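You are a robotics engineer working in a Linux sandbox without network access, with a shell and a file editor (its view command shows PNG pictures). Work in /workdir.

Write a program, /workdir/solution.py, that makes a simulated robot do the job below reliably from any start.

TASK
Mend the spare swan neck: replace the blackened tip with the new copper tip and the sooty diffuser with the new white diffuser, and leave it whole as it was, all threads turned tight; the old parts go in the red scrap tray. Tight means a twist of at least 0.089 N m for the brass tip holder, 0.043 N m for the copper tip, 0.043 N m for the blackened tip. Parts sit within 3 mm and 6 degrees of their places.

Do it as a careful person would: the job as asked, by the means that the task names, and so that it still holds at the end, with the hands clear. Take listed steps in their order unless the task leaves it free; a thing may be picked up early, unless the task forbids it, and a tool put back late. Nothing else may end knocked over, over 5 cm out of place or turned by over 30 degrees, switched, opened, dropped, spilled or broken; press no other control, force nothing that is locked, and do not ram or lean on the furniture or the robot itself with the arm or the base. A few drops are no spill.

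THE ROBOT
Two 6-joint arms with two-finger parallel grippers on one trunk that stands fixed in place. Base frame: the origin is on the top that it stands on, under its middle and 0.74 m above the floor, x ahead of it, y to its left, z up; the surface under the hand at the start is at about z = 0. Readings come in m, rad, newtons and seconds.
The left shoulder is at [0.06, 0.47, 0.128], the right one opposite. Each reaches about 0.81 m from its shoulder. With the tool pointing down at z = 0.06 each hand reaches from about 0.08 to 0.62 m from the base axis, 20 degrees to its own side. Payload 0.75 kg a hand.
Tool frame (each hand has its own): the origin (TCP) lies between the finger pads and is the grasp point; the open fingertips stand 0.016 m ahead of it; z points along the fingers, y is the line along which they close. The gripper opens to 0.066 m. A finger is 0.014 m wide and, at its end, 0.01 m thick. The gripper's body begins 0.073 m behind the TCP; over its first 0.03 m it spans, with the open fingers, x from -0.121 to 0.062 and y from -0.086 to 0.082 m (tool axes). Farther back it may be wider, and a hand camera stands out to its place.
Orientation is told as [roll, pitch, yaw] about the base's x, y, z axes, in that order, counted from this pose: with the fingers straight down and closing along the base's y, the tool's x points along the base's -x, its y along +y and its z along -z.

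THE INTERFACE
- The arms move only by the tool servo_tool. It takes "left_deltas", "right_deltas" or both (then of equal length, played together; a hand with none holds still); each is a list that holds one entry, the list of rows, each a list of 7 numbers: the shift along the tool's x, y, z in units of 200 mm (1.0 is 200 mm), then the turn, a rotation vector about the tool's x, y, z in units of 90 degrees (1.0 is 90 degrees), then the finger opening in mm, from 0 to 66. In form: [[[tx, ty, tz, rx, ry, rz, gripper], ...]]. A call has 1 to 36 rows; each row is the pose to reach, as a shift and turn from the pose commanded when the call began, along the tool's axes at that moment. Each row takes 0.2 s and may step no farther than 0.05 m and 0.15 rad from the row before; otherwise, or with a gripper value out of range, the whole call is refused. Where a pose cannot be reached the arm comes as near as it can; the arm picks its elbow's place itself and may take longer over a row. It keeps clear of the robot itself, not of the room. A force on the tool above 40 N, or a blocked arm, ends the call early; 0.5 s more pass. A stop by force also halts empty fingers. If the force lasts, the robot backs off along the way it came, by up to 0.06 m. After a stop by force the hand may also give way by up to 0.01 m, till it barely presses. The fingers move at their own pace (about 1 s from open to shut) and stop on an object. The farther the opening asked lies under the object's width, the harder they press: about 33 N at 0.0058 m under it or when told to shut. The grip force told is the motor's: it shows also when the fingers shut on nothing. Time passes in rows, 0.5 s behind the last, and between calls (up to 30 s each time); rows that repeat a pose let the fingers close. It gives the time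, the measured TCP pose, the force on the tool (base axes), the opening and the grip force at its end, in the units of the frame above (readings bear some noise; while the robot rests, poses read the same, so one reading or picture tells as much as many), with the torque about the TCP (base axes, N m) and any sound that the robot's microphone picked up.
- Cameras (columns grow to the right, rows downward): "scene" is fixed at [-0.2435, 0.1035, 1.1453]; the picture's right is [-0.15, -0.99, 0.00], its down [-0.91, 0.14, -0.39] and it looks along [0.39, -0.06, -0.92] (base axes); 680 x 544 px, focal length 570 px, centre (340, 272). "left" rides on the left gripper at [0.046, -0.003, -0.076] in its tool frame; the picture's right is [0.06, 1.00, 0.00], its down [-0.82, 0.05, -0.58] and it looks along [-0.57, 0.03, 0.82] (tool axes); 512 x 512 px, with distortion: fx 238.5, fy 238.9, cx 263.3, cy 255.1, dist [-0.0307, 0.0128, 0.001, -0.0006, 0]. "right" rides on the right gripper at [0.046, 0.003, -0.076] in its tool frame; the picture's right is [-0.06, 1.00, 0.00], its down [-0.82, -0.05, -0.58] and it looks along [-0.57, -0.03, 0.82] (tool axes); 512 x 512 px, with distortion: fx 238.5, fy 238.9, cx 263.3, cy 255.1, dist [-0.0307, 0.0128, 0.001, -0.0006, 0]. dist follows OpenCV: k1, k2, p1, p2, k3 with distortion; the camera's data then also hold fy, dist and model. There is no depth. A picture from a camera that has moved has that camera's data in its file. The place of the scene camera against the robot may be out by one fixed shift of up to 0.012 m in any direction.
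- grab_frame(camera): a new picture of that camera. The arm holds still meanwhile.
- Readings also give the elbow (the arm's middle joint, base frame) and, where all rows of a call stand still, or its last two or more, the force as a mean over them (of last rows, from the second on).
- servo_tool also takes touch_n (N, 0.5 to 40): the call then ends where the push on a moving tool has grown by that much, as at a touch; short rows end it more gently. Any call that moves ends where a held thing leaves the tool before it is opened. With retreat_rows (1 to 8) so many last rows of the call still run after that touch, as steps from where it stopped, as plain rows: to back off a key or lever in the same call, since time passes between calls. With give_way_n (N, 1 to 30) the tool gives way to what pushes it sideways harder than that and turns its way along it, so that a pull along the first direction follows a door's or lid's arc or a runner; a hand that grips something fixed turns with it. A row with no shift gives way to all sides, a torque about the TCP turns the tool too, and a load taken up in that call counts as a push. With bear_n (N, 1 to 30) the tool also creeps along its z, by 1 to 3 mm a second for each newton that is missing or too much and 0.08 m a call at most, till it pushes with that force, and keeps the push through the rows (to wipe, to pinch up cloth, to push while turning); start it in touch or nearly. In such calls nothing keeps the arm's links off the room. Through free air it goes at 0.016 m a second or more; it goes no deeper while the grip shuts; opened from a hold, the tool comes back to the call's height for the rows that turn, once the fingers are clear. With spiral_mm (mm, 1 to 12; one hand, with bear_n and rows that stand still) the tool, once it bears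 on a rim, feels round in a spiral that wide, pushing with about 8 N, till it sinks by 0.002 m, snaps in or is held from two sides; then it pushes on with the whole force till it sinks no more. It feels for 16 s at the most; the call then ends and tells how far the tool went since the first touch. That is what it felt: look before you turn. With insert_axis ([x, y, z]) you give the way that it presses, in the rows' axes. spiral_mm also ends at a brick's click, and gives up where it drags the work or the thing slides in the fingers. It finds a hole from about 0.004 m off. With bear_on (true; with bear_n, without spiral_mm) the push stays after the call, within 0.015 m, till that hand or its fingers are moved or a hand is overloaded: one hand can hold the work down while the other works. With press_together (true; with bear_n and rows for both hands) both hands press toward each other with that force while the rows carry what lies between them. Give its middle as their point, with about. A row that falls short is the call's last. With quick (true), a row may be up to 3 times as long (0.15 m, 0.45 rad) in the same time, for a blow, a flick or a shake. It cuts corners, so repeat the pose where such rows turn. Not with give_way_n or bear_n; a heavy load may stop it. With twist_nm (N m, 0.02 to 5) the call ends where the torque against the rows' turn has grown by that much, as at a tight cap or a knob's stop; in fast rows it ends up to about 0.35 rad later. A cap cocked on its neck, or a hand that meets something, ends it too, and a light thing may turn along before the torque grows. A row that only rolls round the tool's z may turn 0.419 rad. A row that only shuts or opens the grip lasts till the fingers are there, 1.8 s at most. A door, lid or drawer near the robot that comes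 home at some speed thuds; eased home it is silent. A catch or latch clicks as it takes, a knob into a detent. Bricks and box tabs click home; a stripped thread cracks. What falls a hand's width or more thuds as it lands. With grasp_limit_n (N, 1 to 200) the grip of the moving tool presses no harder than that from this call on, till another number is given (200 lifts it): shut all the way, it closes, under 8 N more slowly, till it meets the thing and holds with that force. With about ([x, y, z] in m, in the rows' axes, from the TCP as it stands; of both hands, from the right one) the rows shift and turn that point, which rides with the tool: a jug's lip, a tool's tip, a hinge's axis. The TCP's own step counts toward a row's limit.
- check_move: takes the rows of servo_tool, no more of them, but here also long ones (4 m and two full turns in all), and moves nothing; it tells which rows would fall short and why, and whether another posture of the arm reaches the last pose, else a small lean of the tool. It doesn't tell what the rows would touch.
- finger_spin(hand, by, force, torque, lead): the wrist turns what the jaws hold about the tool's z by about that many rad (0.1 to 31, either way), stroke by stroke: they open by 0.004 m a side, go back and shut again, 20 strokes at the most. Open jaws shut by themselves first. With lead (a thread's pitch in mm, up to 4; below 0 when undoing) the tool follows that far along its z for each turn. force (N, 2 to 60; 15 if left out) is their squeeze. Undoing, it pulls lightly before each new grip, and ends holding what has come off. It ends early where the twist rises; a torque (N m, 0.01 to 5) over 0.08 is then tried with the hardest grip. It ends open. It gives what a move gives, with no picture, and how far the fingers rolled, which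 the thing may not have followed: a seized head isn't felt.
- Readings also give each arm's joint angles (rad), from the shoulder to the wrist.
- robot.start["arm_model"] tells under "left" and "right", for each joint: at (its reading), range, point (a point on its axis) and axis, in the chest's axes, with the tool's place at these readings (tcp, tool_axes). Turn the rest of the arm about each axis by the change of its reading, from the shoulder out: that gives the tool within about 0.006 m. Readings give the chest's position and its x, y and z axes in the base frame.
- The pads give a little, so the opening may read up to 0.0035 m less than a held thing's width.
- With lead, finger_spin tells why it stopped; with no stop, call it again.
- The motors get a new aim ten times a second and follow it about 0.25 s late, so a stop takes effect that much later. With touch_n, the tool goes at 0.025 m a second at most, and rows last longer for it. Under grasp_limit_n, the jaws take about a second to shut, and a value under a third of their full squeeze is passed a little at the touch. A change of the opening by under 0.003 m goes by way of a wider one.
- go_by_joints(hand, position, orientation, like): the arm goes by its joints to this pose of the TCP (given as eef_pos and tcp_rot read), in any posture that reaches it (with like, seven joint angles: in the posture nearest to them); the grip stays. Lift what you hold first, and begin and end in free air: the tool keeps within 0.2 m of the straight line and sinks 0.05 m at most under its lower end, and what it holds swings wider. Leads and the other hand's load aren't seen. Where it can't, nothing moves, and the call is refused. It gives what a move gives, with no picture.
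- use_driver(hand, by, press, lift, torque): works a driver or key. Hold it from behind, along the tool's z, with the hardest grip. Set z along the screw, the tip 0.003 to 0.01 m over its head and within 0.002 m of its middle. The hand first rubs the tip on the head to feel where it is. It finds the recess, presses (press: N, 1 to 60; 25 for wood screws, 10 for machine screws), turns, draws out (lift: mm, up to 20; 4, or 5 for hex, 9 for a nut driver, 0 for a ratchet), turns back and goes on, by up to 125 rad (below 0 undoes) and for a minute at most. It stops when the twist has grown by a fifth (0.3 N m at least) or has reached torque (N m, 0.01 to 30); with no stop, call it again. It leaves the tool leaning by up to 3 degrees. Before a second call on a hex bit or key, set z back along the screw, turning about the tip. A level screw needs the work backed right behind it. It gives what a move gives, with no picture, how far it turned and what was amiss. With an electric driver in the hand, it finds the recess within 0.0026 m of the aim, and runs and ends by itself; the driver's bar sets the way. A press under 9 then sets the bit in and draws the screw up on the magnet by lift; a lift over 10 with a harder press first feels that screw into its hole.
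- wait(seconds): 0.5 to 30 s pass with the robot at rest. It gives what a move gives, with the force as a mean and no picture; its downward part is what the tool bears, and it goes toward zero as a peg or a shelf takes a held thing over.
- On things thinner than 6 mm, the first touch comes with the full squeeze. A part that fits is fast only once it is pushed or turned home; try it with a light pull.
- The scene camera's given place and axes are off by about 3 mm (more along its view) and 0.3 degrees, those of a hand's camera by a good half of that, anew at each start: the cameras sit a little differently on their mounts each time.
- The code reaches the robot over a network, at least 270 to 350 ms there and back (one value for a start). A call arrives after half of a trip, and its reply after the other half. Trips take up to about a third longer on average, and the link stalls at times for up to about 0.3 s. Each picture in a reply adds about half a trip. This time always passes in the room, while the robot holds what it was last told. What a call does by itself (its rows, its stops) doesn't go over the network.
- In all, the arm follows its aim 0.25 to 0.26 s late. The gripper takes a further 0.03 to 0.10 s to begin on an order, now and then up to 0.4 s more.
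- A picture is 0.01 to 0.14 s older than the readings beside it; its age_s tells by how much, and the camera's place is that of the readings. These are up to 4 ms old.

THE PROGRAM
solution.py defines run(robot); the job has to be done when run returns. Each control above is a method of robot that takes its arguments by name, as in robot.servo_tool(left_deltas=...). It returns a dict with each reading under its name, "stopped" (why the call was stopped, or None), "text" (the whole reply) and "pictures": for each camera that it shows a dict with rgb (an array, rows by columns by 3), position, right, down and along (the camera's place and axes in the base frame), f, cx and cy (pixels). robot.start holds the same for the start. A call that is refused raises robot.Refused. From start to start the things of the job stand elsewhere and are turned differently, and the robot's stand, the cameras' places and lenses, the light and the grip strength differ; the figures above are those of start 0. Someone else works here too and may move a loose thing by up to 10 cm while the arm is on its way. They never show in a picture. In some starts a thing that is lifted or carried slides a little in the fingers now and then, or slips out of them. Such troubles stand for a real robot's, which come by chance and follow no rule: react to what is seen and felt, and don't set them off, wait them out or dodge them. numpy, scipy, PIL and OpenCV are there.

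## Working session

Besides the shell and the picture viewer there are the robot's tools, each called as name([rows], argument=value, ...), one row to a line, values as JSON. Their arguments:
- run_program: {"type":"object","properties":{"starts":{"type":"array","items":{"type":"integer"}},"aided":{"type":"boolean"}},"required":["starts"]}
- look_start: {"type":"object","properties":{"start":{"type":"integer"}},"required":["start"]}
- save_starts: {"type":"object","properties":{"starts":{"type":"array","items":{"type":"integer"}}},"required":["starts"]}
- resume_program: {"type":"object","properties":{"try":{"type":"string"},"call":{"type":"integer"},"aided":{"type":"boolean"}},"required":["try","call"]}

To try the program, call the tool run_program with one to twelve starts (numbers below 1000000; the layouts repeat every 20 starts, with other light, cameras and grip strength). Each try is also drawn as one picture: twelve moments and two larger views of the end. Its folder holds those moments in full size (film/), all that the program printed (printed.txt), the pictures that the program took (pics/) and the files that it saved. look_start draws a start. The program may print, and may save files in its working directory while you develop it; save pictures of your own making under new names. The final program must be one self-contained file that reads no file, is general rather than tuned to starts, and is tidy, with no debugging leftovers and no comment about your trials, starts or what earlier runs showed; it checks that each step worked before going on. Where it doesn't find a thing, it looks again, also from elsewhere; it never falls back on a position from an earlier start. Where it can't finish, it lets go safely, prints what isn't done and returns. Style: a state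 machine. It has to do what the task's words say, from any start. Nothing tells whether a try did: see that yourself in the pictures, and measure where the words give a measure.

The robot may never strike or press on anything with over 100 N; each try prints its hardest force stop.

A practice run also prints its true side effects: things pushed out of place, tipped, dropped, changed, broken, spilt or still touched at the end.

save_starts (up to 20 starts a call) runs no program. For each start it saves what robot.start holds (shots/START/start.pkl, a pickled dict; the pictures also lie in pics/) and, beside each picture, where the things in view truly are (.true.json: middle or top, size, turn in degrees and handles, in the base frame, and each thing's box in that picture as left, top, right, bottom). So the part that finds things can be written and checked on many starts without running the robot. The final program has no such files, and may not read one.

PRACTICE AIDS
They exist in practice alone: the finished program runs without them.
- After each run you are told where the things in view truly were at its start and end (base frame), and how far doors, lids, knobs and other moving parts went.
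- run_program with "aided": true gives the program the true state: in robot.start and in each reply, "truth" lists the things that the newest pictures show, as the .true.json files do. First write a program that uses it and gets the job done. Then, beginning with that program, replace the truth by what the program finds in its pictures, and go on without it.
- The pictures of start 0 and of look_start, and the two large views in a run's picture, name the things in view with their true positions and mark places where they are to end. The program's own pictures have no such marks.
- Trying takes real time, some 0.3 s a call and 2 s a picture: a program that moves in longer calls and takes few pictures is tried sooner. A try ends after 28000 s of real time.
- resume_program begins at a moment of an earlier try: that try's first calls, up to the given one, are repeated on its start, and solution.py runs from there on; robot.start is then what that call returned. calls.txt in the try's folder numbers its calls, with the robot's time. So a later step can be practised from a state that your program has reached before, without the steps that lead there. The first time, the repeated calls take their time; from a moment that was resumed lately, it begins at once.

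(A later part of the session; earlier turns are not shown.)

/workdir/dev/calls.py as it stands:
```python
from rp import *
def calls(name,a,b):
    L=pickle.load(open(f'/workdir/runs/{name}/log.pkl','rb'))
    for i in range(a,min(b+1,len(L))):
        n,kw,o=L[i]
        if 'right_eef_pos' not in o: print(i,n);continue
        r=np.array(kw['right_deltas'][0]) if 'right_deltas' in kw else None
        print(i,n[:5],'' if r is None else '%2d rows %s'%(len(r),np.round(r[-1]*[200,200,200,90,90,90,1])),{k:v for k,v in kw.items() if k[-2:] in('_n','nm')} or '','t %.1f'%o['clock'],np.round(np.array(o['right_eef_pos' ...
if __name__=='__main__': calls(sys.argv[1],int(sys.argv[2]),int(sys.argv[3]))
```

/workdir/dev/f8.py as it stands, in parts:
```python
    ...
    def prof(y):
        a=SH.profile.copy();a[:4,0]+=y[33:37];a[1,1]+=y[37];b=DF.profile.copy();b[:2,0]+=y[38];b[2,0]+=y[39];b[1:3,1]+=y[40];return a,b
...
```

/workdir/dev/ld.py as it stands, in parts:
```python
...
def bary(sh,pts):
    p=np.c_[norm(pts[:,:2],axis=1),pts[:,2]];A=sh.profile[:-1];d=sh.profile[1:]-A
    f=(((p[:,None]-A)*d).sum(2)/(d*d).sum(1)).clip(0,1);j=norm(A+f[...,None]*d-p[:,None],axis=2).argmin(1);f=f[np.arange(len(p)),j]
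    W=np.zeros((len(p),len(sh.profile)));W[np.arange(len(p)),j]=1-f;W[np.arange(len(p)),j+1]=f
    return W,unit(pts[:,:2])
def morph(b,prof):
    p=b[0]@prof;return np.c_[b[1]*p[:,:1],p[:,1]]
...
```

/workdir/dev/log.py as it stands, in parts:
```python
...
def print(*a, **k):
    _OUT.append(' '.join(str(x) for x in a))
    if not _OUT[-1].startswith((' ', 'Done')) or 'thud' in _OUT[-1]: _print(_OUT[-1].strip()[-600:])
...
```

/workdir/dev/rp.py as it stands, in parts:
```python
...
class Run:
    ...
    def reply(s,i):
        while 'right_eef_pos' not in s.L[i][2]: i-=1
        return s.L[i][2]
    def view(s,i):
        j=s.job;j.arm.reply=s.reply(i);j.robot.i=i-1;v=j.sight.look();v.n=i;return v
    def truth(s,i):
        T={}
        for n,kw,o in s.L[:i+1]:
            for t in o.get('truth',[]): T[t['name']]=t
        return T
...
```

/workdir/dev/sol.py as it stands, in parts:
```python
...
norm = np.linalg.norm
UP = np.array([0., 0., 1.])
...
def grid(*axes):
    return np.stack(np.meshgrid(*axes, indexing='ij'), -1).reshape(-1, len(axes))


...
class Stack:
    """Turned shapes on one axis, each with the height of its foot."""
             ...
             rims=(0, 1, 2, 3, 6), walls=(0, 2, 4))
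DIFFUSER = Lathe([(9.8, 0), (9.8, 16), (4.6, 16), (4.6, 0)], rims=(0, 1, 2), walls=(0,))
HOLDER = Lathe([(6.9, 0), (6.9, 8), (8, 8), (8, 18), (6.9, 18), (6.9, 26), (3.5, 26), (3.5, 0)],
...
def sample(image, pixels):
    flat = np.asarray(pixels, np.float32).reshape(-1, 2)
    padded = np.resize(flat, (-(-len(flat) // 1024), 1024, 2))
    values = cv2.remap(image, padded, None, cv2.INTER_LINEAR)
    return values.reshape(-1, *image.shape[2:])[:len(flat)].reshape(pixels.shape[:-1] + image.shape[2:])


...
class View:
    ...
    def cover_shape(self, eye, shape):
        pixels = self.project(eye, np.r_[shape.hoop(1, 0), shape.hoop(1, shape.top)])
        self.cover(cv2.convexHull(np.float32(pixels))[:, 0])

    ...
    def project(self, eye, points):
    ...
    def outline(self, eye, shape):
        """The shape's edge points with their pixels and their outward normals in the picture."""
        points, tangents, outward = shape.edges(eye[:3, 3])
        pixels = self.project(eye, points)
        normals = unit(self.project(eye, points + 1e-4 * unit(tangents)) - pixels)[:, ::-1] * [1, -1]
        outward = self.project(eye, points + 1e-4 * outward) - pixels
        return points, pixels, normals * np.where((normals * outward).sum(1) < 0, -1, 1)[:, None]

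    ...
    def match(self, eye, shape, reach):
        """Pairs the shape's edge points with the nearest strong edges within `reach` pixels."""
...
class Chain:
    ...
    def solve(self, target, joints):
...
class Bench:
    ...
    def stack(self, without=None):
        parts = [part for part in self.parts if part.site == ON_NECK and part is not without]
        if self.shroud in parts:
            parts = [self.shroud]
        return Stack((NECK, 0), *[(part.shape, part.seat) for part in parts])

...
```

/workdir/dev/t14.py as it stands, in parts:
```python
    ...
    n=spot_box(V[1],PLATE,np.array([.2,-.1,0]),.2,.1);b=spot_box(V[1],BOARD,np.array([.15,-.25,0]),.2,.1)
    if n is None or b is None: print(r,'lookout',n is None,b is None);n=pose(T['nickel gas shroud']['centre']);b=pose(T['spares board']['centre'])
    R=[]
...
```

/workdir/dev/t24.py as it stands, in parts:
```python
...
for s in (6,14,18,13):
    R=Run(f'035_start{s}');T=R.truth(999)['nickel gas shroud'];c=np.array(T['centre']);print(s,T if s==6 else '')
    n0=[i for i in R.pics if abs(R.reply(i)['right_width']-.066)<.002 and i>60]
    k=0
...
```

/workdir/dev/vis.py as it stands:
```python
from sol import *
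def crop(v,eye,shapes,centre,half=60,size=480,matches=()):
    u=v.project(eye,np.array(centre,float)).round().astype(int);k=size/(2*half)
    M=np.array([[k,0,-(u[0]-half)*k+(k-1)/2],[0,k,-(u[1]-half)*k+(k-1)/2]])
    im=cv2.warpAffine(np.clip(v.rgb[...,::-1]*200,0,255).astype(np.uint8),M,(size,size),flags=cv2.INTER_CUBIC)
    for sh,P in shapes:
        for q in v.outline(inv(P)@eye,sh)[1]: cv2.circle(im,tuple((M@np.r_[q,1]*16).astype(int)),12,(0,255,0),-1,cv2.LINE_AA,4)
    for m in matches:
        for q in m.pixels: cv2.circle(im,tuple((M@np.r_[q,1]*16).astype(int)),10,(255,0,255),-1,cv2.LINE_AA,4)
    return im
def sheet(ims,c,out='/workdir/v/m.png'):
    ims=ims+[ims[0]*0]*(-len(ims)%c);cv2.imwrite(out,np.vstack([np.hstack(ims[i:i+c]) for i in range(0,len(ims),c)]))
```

View /workdir/v/m.png

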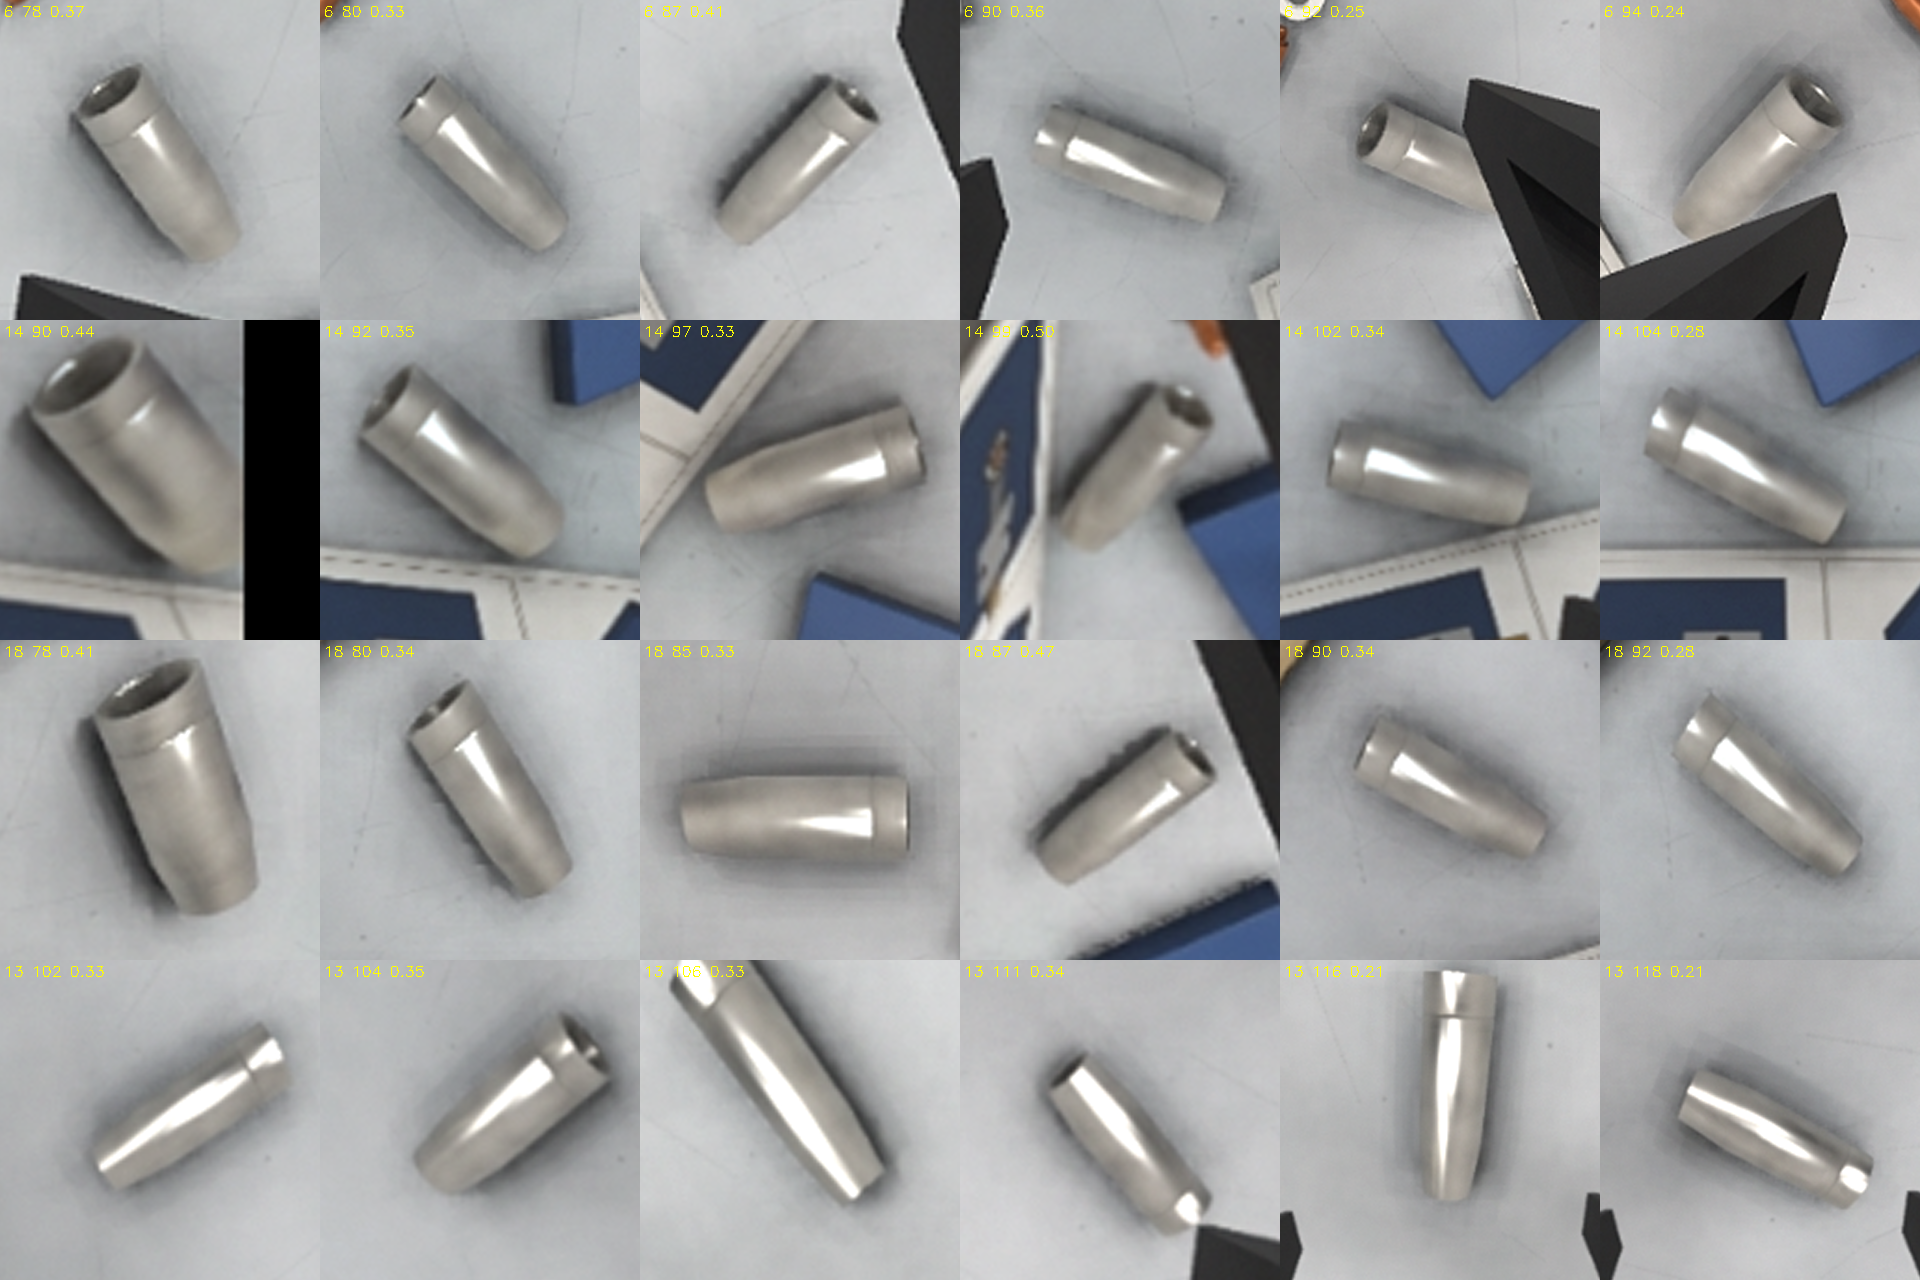

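```bash
cd /workdir/dev && python3 calls.py 033_start0 279 286 | cut -c1-200; for r in 032_start2 032_start6 033_start5 033_start7; do f=../runs/$r/detail.txt; [ -f $f ] || f=../runs/$r/printed.txt; echo $r; grep -B3 -A4 -e '-> screw' $f | cut -c1-150 | grep -v -e '^--'; done
```

```text
279 grab_frame
280 servo  4 rows [-1. -0.  1.  0.  0. -0.  0.]  t 663.0 [207.7 -84.5 173.1] w 0.0138 g 33 F [0.3, 2.1, 0.7]  
281 servo  4 rows [-0.  0.  0. -0. -0.  0.  0.]  t 664.6 [207.7 -84.3 172.3] w 0.0138 g 33 F [1.4, 2.0, 0.5]  
282 servo  7 rows [-1. -1. 16. -0. -1. -0.  0.] {'touch_n': 5} t 666.4 [208.4 -84.3 170.2] w 0.0138 g 33 F [0.3, 1.0, -0.9]  the row's line, as far along as the tool got 
283 go_by   t 667.4 [208.5 -84.3 170.3] w 0.0138 g 33 F [0.1, 0.5, -1.7]  
284 servo 36 rows [ -0.  -0.   2.  -0.   0. -78.   0.] {'twist_nm': 0.12} t 675.4 [207.9 -84.2 170.1] w 0.0138 g 33 F [1.0, 1.0, -0.2]  
285 servo  4 rows [ 0. -0.  0.  0.  0. 31.  0.] {'twist_nm': 0.12} t 677.1 [208.2 -83.8 170.1] w 0.0138 g 33 F [0.1, -0.4, -0.7]  
286 servo  7 rows [ 0.  0. -5. -0.  0. -0.  0.]  t 679.3 [208.7 -83.8 173.6] w 0.0138 g 33 F [1.8, 3.2, -0.2]  
032_start2
    measure_held [273] at [173.1 -77.6 150. ] moved [ 0.  0. -0.] tilt [-0.1 -0.1] share 0.59
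    track_neck [273] at [173.  -78.2  -3.5] moved [ 0.6 -0.4  0. ] tilt [-0. -0.] share 0.50
    lower left -0.4 calls 2 [True, False]
  [277] t=689 -> screw  tool [172.5 -78.5 168.1] w 0.0135 
    pull False [165.3, 165.6, 165.6]
    tighten False 4 2 6 2
    tighten True -1 1 3 7 2 2 1 4 3 -1 1 3 1 1 3 2 6 1 3 3 0 2 5 3 5 0 1 1 1 3 8 5 6 5 14 16 22
  [340] t=811 -> check  tool [171.9 -78.4 163.6] w 0.0359 
    measure_held [376] at [172.6 -78.8 169.2] moved [-0.2 -0.   0.3] tilt [-0.1 -0.1] share 0.55
    track_neck [376] at [172.1 -79.3  -3.5] moved [ 0.5 -0.4  0. ] tilt [ 0. -0.] share 0.56
    lower left 0.5 calls 2 [True, False]
  [380] t=891 -> screw  tool [171.9 -78.9 189.6] w 0.0086 
    pull False [187.1, 187.1, 187.1]
    tighten False 6 1 5 3 5
    tighten True -2 3 -1 2 3 3 4 0 0 7 1 3 2 -5 1 4 -1 6 1 0 4 2 2 3 3 5 3 5 8 8 8 12
  [439] t=1007 -> check  tool [172.  -79.1 186.1] w 0.0306 
032_start6
    measure_held [263] at [201.8 -51.8 151. ] moved [ 0.2 -0.  -0.3] tilt [0. 0.] share 0.53
    track_neck [263] at [201.5 -51.8  -1. ] moved [ 0.1 -0.   0. ] tilt [ 0. -0.] share 0.61
    lower left -0.1 calls 2 [True, False]
  [266] t=648 -> screw  tool [201.5 -51.8 172.7] w 0.0137 
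    pull False [170.5, 170.4, 170.4]
    tighten False 5 5 0 1 -6
    tighten True 1 5 3 2 4 4 3 2 3 2 4 3 0 1 3 0 5 6 1 -1 3 0 -3 5 1 3 4 1 2 2 6 7 7 13 13 19 25
  [330] t=771 -> check  tool [200.5 -52.7 169.6] w 0.0356 
    measure_held [371] at [201.5 -52.7 171.4] moved [-0.1 -0.   0.1] tilt [-0.  -0.1] share 0.51
    track_neck [371] at [201.2 -53.3  -1. ] moved [ 0.3 -0.3  0. ] tilt [ 0. -0.] share 0.55
    lower left 0.8 calls 2 [True, False]
  [375] t=862 -> screw  tool [201.2 -53.2 192.7] w 0.0083 
    pull False [190.6, 190.7, 190.6]
    tighten False 1 0 -1 0
    tighten True 4 3 3 5 -2 1 3 1 4 1 7 1 3 2 3 4 3 3 2 3 2 3 2 0 0 -1 0 7 8 7 5 8 8 10
  [435] t=980 -> check  tool [200.8 -53.2 189.3] w 0.0305 
033_start5
    measure_held [275] at [227.5 -86.7 151.3] moved [-0.2  0.   0.2] tilt [-0.2 -0.1] share 0.63
    track_neck [275] at [227.3 -86.9  -2.8] moved [ 0.4 -0.8  0. ] tilt [ 0. -0.] share 0.53
    lower left 0.3 calls 2 [True, False]
  [279] t=668 -> screw  tool [227.4 -87.1 167.2] w 0.0138 
    pull False [167.5, 167.5, 167.5]
    tighten False 2 4 3 3
    tighten True 5 5 2 0 3 0 7 3 4 5 2 4 -3 0 2 2 3 0 4 0 4 1 5 1 5 0 -2 1 0 0 3 2 0 2 0 2 9 4 11 12 15 21
  [347] t=795 -> check  tool [227.7 -86.9 161.7] w 0.0360 
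    track_neck [388] at [226.9 -87.5  -2.8] moved [ 0.2 -0.9  0. ] tilt [ 0. -0.] share 0.56
    settle 6
    lower left -0.1 calls 2 [True, False]
  [396] t=885 -> screw  tool [227.8 -87.  192.5] w 0.0086 
    pull False [193.4, 193.4, 193.4]
    tighten False 4 2 1 6
    tighten True 4 -2 -2 -1 -1 1 4 4 0 2 1 4 2 -2 5 0 3 -1 0 0 2 2 2 0 5 -1 0 2 6 13
  [452] t=996 -> check  tool [227.4 -86.7 188.6] w 0.0303 
033_start7
    measure_held [273] at [193.7 -91.6 152.6] moved [ 0.1 -0.  -0.1] tilt [-0.   0.1] share 0.57
    track_neck [273] at [193.2 -91.6  -1.1] moved [-0.1 -0.1  0. ] tilt [-0.  0.] share 0.57
    lower left 0.3 calls 2 [True, False]
  [277] t=670 -> screw  tool [192.9 -91.7 169.6] w 0.0138 
    pull False [165.8, 165.9, 165.9]
    tighten False 1 -3 3 1
    tighten True 3 0 2 4 2 3 4 0 2 1 -2 2 1 -1 2 0 2 3 2 1 1 0 -2 1 0 5 8 4 11 15 9 23 27
  [336] t=786 -> check  tool [192.7 -92.  165.5] w 0.0358 
    measure_held [408] at [193.2 -91.6 170.8] moved [-0.1 -0.   0.1] tilt [-0.  -0.1] share 0.55
    track_neck [408] at [193.  -92.2  -1.1] moved [ 0.2 -0.3  0. ] tilt [ 0. -0.] share 0.49
    lower left 1.5 calls 2 [True, False]
  [411] t=938 -> screw  tool [193.5 -91.5 193.1] w 0.0086 
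    pull False [189.8, 189.9, 189.8]
    tighten False 1 2 -1 1
    tighten True 5 2 0 5 1 1 2 -1 1 5 4 2 0 -2 3 5 1 2 0 0 0 -2 2 -1 -2 4 5 5 7 11
  [467] t=1052 -> check  tool [193.3 -92.8 189.7] w 0.0307 
```

```bash
cd /workdir/dev && grep -B6 "cannot get" ../runs/035_start18/detail.txt | cut -c1-150; grep -h -e "^    find" ../runs/03[35]*/detail.txt | cut -c1-120 | awk '{print}' | head -40
```

```text
      [37] heard: pop
    measure_held [38] at [212.8 -55.9 203.4] moved [-1.4 -0.   1. ] tilt [0.  0.7] share 0.62
  [38] t=95 -> park  tool [213.3 -54.  255.4] w 0.0266 
      [42] heard: thud
    find [49] at [ 159.9 -247.8    5.3] moved [-0.1  0.1  8. ] tilt [-0.9 -0.5] share 0.50
  [49] t=120 -> grip_loose  tool [ 160.5 -247.9  139.1] w 0.0505 
the hand cannot get at the white diffuser
    find [216] at [ 157.9 -222.5   15.7] moved [ 0.8 -0.4 -0.8] tilt [-0.3 -0.6] share 0.83
    find [255] at [ 269.6 -539.3   -2.8] moved [ 0.5 -0.3  0.7] tilt [0.5 0.1] share 0.84
    find [204] at [ 109.5 -208.6    6.8] moved [1.  0.1 7.9] tilt [-1.1 -0.2] share 0.48
    find [201] at [ 145.7 -217.6   16. ] moved [ 0.5  0.3 -0.6] tilt [ 0. -1.] share 0.80
    find [245] at [ 270.4 -539.7   -5.9] moved [ 1.  -0.7 -2.6] tilt [ 0.9 -0.4] share 0.90
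    find [359] at [ 131.3 -138.1   -2.4] moved [-0.4 -0.3  1. ] tilt [-0.3  0.2] share 0.97
    find [466] at [ 270.3 -418.9   -3.4] moved [-0.5  0.8  0. ] tilt [ 0.8 -0.1] share 0.71
    find [209] at [ 135.2 -229.7   17.1] moved [ 0.2 -0.6 -1.2] tilt [-1.  -0.8] share 0.84
    find [247] at [ 267.2 -539.1   -2.2] moved [ 0.7 -0.7 -0.7] tilt [ 0.7 -0.6] share 0.73
    find [348] at [ 211.2 -194.    -1.3] moved [ 0.1 -0.3  0.1] tilt [-0.3  0.5] share 0.93
    find [386] at [ 269.2 -538.7    0.8] moved [0.2 0.1 2.2] tilt [-0.1  0. ] share 0.88
    find [479] at [ 270.1 -419.3   -0.8] moved [ 0.1 -0.4  0.3] tilt [ 0.1 -0.1] share 0.75
    find [196] at [ 168.1 -221.6   16. ] moved [ 1.   0.3 -0.8] tilt [-0.4 -0.6] share 0.82
    find [53] at [  96.8 -205.4   16.6] moved [ 0.8 -0.9 -0.6] tilt [ 0.3 -0.9] share 0.85
    find [81] at [ 194.5 -224.7   -1.9] moved [0.5 0.6 0.9] tilt [-0.2  0.4] share 0.93
    find [48] at [  96.3 -260.3   15.3] moved [-0.  -0.3 -1.7] tilt [-0.1 -1. ] share 0.83
    find [71] at [  15.7 -265.4   -3.1] moved [-0.2 -0.6 -0.4] tilt [-0.9  0.8] share 0.90
    find [49] at [ 159.9 -247.8    5.3] moved [-0.1  0.1  8. ] tilt [-0.9 -0.5] share 0.50
    find [57] at [  59.3 -221.    -2.9] moved [ 0.3 -0.5 -0.1] tilt [0.  0.3] share 0.86
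    find [48] at [ 167.5 -224.5   16.7] moved [-0.2 -0.7 -0.4] tilt [-0.8 -0.8] share 0.84
    find [71] at [  85.4 -196.5   -3.5] moved [ 0.8 -0.7 -0.7] tilt [-0.6  0.5] share 0.95
    find [49] at [ 140.  -194.4   15.8] moved [ 0.1  0.2 -0.3] tilt [-0.5 -0.2] share 0.88
    find [74] at [  33.6 -257.8   -2.2] moved [-0.9 -0.4  1.5] tilt [0.1 0.2] share 0.93
    find [49] at [ 144.2 -248.1   18. ] moved [ 1.  -0.1 -0.4] tilt [-0.  -0.6] share 0.85
    find [74] at [ 230.5 -339.9   -4.6] moved [ 0.9 -0.1 -3.2] tilt [-0.5 -0.6] share 0.48
```

```bash
cd /workdir/dev && cat > f9.py <<'E'
from rp import *
import sol,glob
from ld import bary,morph,err
def edges_by_rim(sh,pts):
    W,_=bary(sh,pts);k=W.argmax(1);return np.where(W.max(1)>.995,k,100+np.array([np.nonzero(w>1e-9)[0][0] for w in W]))
names=sys.argv[1:];obs=[]
for name in names:
    R=Run(name)
    for who,ns,cams,sh,P,share,_ in R.F:
        if share<.47 or who in('park',) : continue
        layers=[(sh[0],0.)] if isinstance(sh[0],str) else sh
        for n,cam in zip(ns,cams):
            v=R.view(n);v.camera=cam
            if who=='track_neck':
                for f in R.F:
                    if f[0]=='measure_held' and f[1]==[n]: v.cover_shape(v.eye(f[4]),getattr(sol,f[3][0]))
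            shape=Stack(*[(getattr(sol,a),h) for a,h in layers]);eye=v.eye(P)
            if norm(eye[:3,3]-UP*shape.top)>.17: continue
            pts,px,_=v.outline(eye,shape);seen=pts[sample(v.clear,px)>.9];m=v.match(eye,shape,2.5)
            def split(p):
                d=np.array([norm(morph(bary(getattr(sol,a),p-UP*h),getattr(sol,a).profile)+UP*h-p,axis=1) for a,h in layers]);return d.argmin(0)
            a,b=split(m.points),split(seen);v.rgb=v.smooth=v.clear=None
            obs.append((name,who,v,eye,[(nm,h,bary(getattr(sol,nm),m.points[a==i]-UP*h),m.pixels[a==i],m.normals[a==i],edges_by_rim(getattr(sol,nm),m.points[a==i]-UP*h),edges_by_rim(getattr(sol,nm),seen[b==i]-UP*h)) for i,(nm,h) in enumerate(layers) if (a==i).any() and (b==i).any()]))
print(len(obs))
S=['NECK','DIFFUSER','HOLDER','TIP','SHROUD'];prof={n:getattr(sol,n).profile.copy() for n in S}
def res(o,x,prof):
    name,who,v,eye,parts=o
    return [((v.project(eye,morph(b,prof[nm])+UP*h+x)-px)*nr).sum(1) for nm,h,b,px,nr,_,_ in parts]
X=np.zeros((len(obs),3));idx={};k=0
for n in S: idx[n]=k;k+=prof[n].size
def unp(g): return {n:getattr(sol,n).profile+g[idx[n]:idx[n]+prof[n].size].reshape(-1,2) for n in S}
g=np.zeros(k)
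for it in range(6):
    H=np.eye(k)/.0007**2*30;bb=g/.0007**2*30;keep=[]
    for n in S[1:]: H[idx[n]+1,idx[n]+1]+=1e12
    for i,o in enumerate(obs):
        r=np.concatenate(res(o,X[i],unp(g)));w=1/(1+(r/.5)**2)
        A=np.stack([np.concatenate(res(o,X[i]+d,unp(g)))-r for d in np.eye(3)*1e-6],1)*1e6;B=np.zeros((len(r),k))
        for nm,*_ in o[4]:
            for j in range(idx[nm],idx[nm]+prof[nm].size): B[:,j]=(np.concatenate(res(o,X[i],unp(g+np.eye(k)[j]*1e-6)))-r)*1e6
        pr=np.diag([1e4,1e4,1/.0003**2 if o[1]=='track_neck' else 1/.001**2]);Haa=A.T@(A*w[:,None])+pr;Hab=A.T@(B*w[:,None]);ba=A.T@(r*w)+pr@X[i];Q=np.linalg.solve(Haa,np.c_[Hab,ba])
        H+=B.T@(B*w[:,None])-Hab.T@Q[:,:-1];bb+=B.T@(r*w)-Hab.T@Q[:,-1];keep.append(Q)
    d=-np.linalg.solve(H,bb);g+=d
    for i,Q in enumerate(keep): X[i]-=Q[:,-1]+Q[:,:-1]@d
for n in S: print(n,np.round(unp(g)[n]*1000,1).tolist())
st={}
for i,o in enumerate(obs):
    for (nm,h,b,px,nr,kk,ks),r in zip(o[4],res(o,X[i],unp(g))):
        for e in set(ks): s=st.setdefault((nm,int(e),'neck' if o[1]=='track_neck' else 'held' if o[1]=='measure_held' else 'loose'),[0,0]);s[0]+=(abs(r[kk==e])<.8).sum();s[1]+=(ks==e).sum()
for n in S:
    for w in('neck','held','loose'): print(n,w,' '.join('%d:%.2f(%d)'%(k[1],a/b,b) for k,(a,b) in sorted(st.items()) if k[0]==n and k[2]==w and b>20))
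for w in set(o[1] for o in obs): print(w,np.mean([x for x,o in zip(X,obs) if o[1]==w],0)*1000)
E
time python3 f9.py 033_start0 033_start5 033_start7 033_start10 033_start3 035_start13
```

```text
175
NECK [[13.2, 103.5], [13.9, 111.5], [10.4, 112.0], [10.6, 128.4], [4.0, 128.0], [3.9, 149.0], [3.2, 150.0], [0.0, 150.0], [0.0, 103.0]]
DIFFUSER [[9.9, 0.0], [9.8, 16.1], [4.6, 15.6], [4.6, 0.0]]
HOLDER [[7.1, 0.0], [6.9, 8.0], [8.0, 8.0], [8.0, 18.0], [7.0, 18.0], [6.7, 26.3], [3.5, 25.5], [3.5, 0.0]]
TIP [[3.0, 0.0], [3.0, 6.0], [5.1, 6.0], [4.8, 25.0], [3.2, 30.0], [0.0, 30.0], [0.0, 0.0]]
SHROUD [[13.8, -0.0], [14.0, 59.0], [11.1, 83.9], [8.5, 83.9], [11.0, 59.0], [11.0, 0.0]]
NECK neck 0:0.80(2296) 1:0.88(3278) 2:0.74(1659) 3:0.51(2082) 6:0.59(224) 100:0.94(546) 102:0.76(1040) 103:0.38(1192) 104:0.58(165)
NECK held 
NECK loose 
DIFFUSER neck 0:0.47(140) 1:0.51(1915) 2:0.28(195) 100:0.44(885) 101:0.78(77)
DIFFUSER held 0:0.95(237) 1:0.71(456) 2:0.66(391)
DIFFUSER loose 0:0.83(236) 1:0.73(490) 2:0.40(230) 100:0.96(160)
HOLDER neck 0:0.81(434) 5:0.67(993) 6:0.83(212) 104:0.42(279)
HOLDER held 0:0.91(185) 5:0.78(374) 6:0.55(323)
HOLDER loose 0:0.81(100) 5:0.76(238) 6:0.90(119) 104:0.55(56)
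TIP neck 2:0.19(288) 4:0.68(352) 102:0.53(396) 103:0.93(88)
TIP held 2:0.83(64) 4:0.71(207) 103:1.00(23)
TIP loose 2:0.89(102) 4:0.65(128) 102:0.81(144) 103:0.82(28)
SHROUD neck 0:0.99(362) 2:0.88(672) 3:0.93(492) 100:0.96(696) 101:0.80(288)
SHROUD held 0:0.50(481) 2:0.91(852) 3:0.88(656) 100:0.51(363) 101:0.98(62)
SHROUD loose 0:0.68(182) 2:0.84(336) 3:0.76(246) 100:0.55(348) 101:0.58(144)
measure_held [ 0.3  -0.04 -0.35]
grip_loose [ 0.03  0.02 -0.05]
track_neck [ 0.03 -0.03  0.  ]
find [ 0.    0.04 -0.14]
check [-0.02  0.01  0.35]
real	0m22.744s
user	0m29.532s
sys	0m1.882s
```

```bash
cd /workdir/dev && cat > t25.py <<'E'
from rp import *
for s in (2,4,6,14,18,13):
    R=Run(f'035_start{s}');T=R.truth(999)['nickel gas shroud'];c=np.array(T['centre'])+np.r_[(R.job.bench.board[:2,3]-R.truth(999)['spares board']['centre'][:2]),-.002];out=[]
    for n in [i for i in R.pics if abs(R.reply(i)['right_width']-.066)<.002 and i>60]:
        v=R.view(n);inner=v.project(v.camera,c+grid([-.006,0,.006],[-.006,0,.006],[0]));ring=v.project(v.camera,c*[1,1,0]+grid([-.08,0],[-.08,.08],[0]))
        if sample(v.clear,inner).min()<.9: continue
        a=np.median(sample(v.smooth,inner),0);ok=sample(v.clear,ring)>.9
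        b=np.median(sample(v.smooth,ring)[ok],0) if ok.any() else np.ones(3)
        out.append('%.2f/%.2f(%.2f)'%(a[0]/a[2],b[0]/b[2],a[1]))
    print(s,T['tilt'],' '.join(out))
E
python3 t25.py
```

```text
2 0 1.06/0.99(0.70) 1.00/0.96(0.71) 1.04/0.97(0.60) 1.07/0.99(0.77) 1.03/0.96(0.68) 1.03/0.97(0.70) 1.03/1.00(0.66) 1.10/1.04(0.72)
4 0 1.04/0.99(0.73) 1.01/0.97(0.73) 1.03/0.99(0.75) 1.08/1.00(0.65) 1.08/1.01(0.74) 1.04/0.99(0.74) 1.05/0.99(0.47)
6 90 1.07/0.98(0.86) 1.06/0.97(0.79) 1.07/0.99(0.83) 1.04/0.97(0.98) 1.08/0.99(0.84) 1.10/1.01(0.87)
14 90 1.09/0.98(0.75) 1.05/0.96(0.75) 1.11/1.00(0.79) 1.10/0.98(0.70) 1.06/0.96(0.73) 1.03/0.96(0.95) 1.05/0.95(0.79) 1.07/0.97(0.75) 1.09/0.98(0.78)
18 90 1.10/1.21(0.78) 1.08/1.19(0.81) 1.10/1.17(0.88) 1.10/0.99(0.79) 1.08/1.15(0.78) 1.06/1.10(0.88) 1.09/1.16(0.87) 1.11/1.64(0.76) 1.09/1.21(0.85) 1.12/0.99(0.80)
13 90 1.05/0.98(0.69) 1.06/0.98(0.86) 1.07/0.99(1.14) 0.98/0.99(0.75) 1.04/0.99(0.73) 1.02/0.99(0.62)
```

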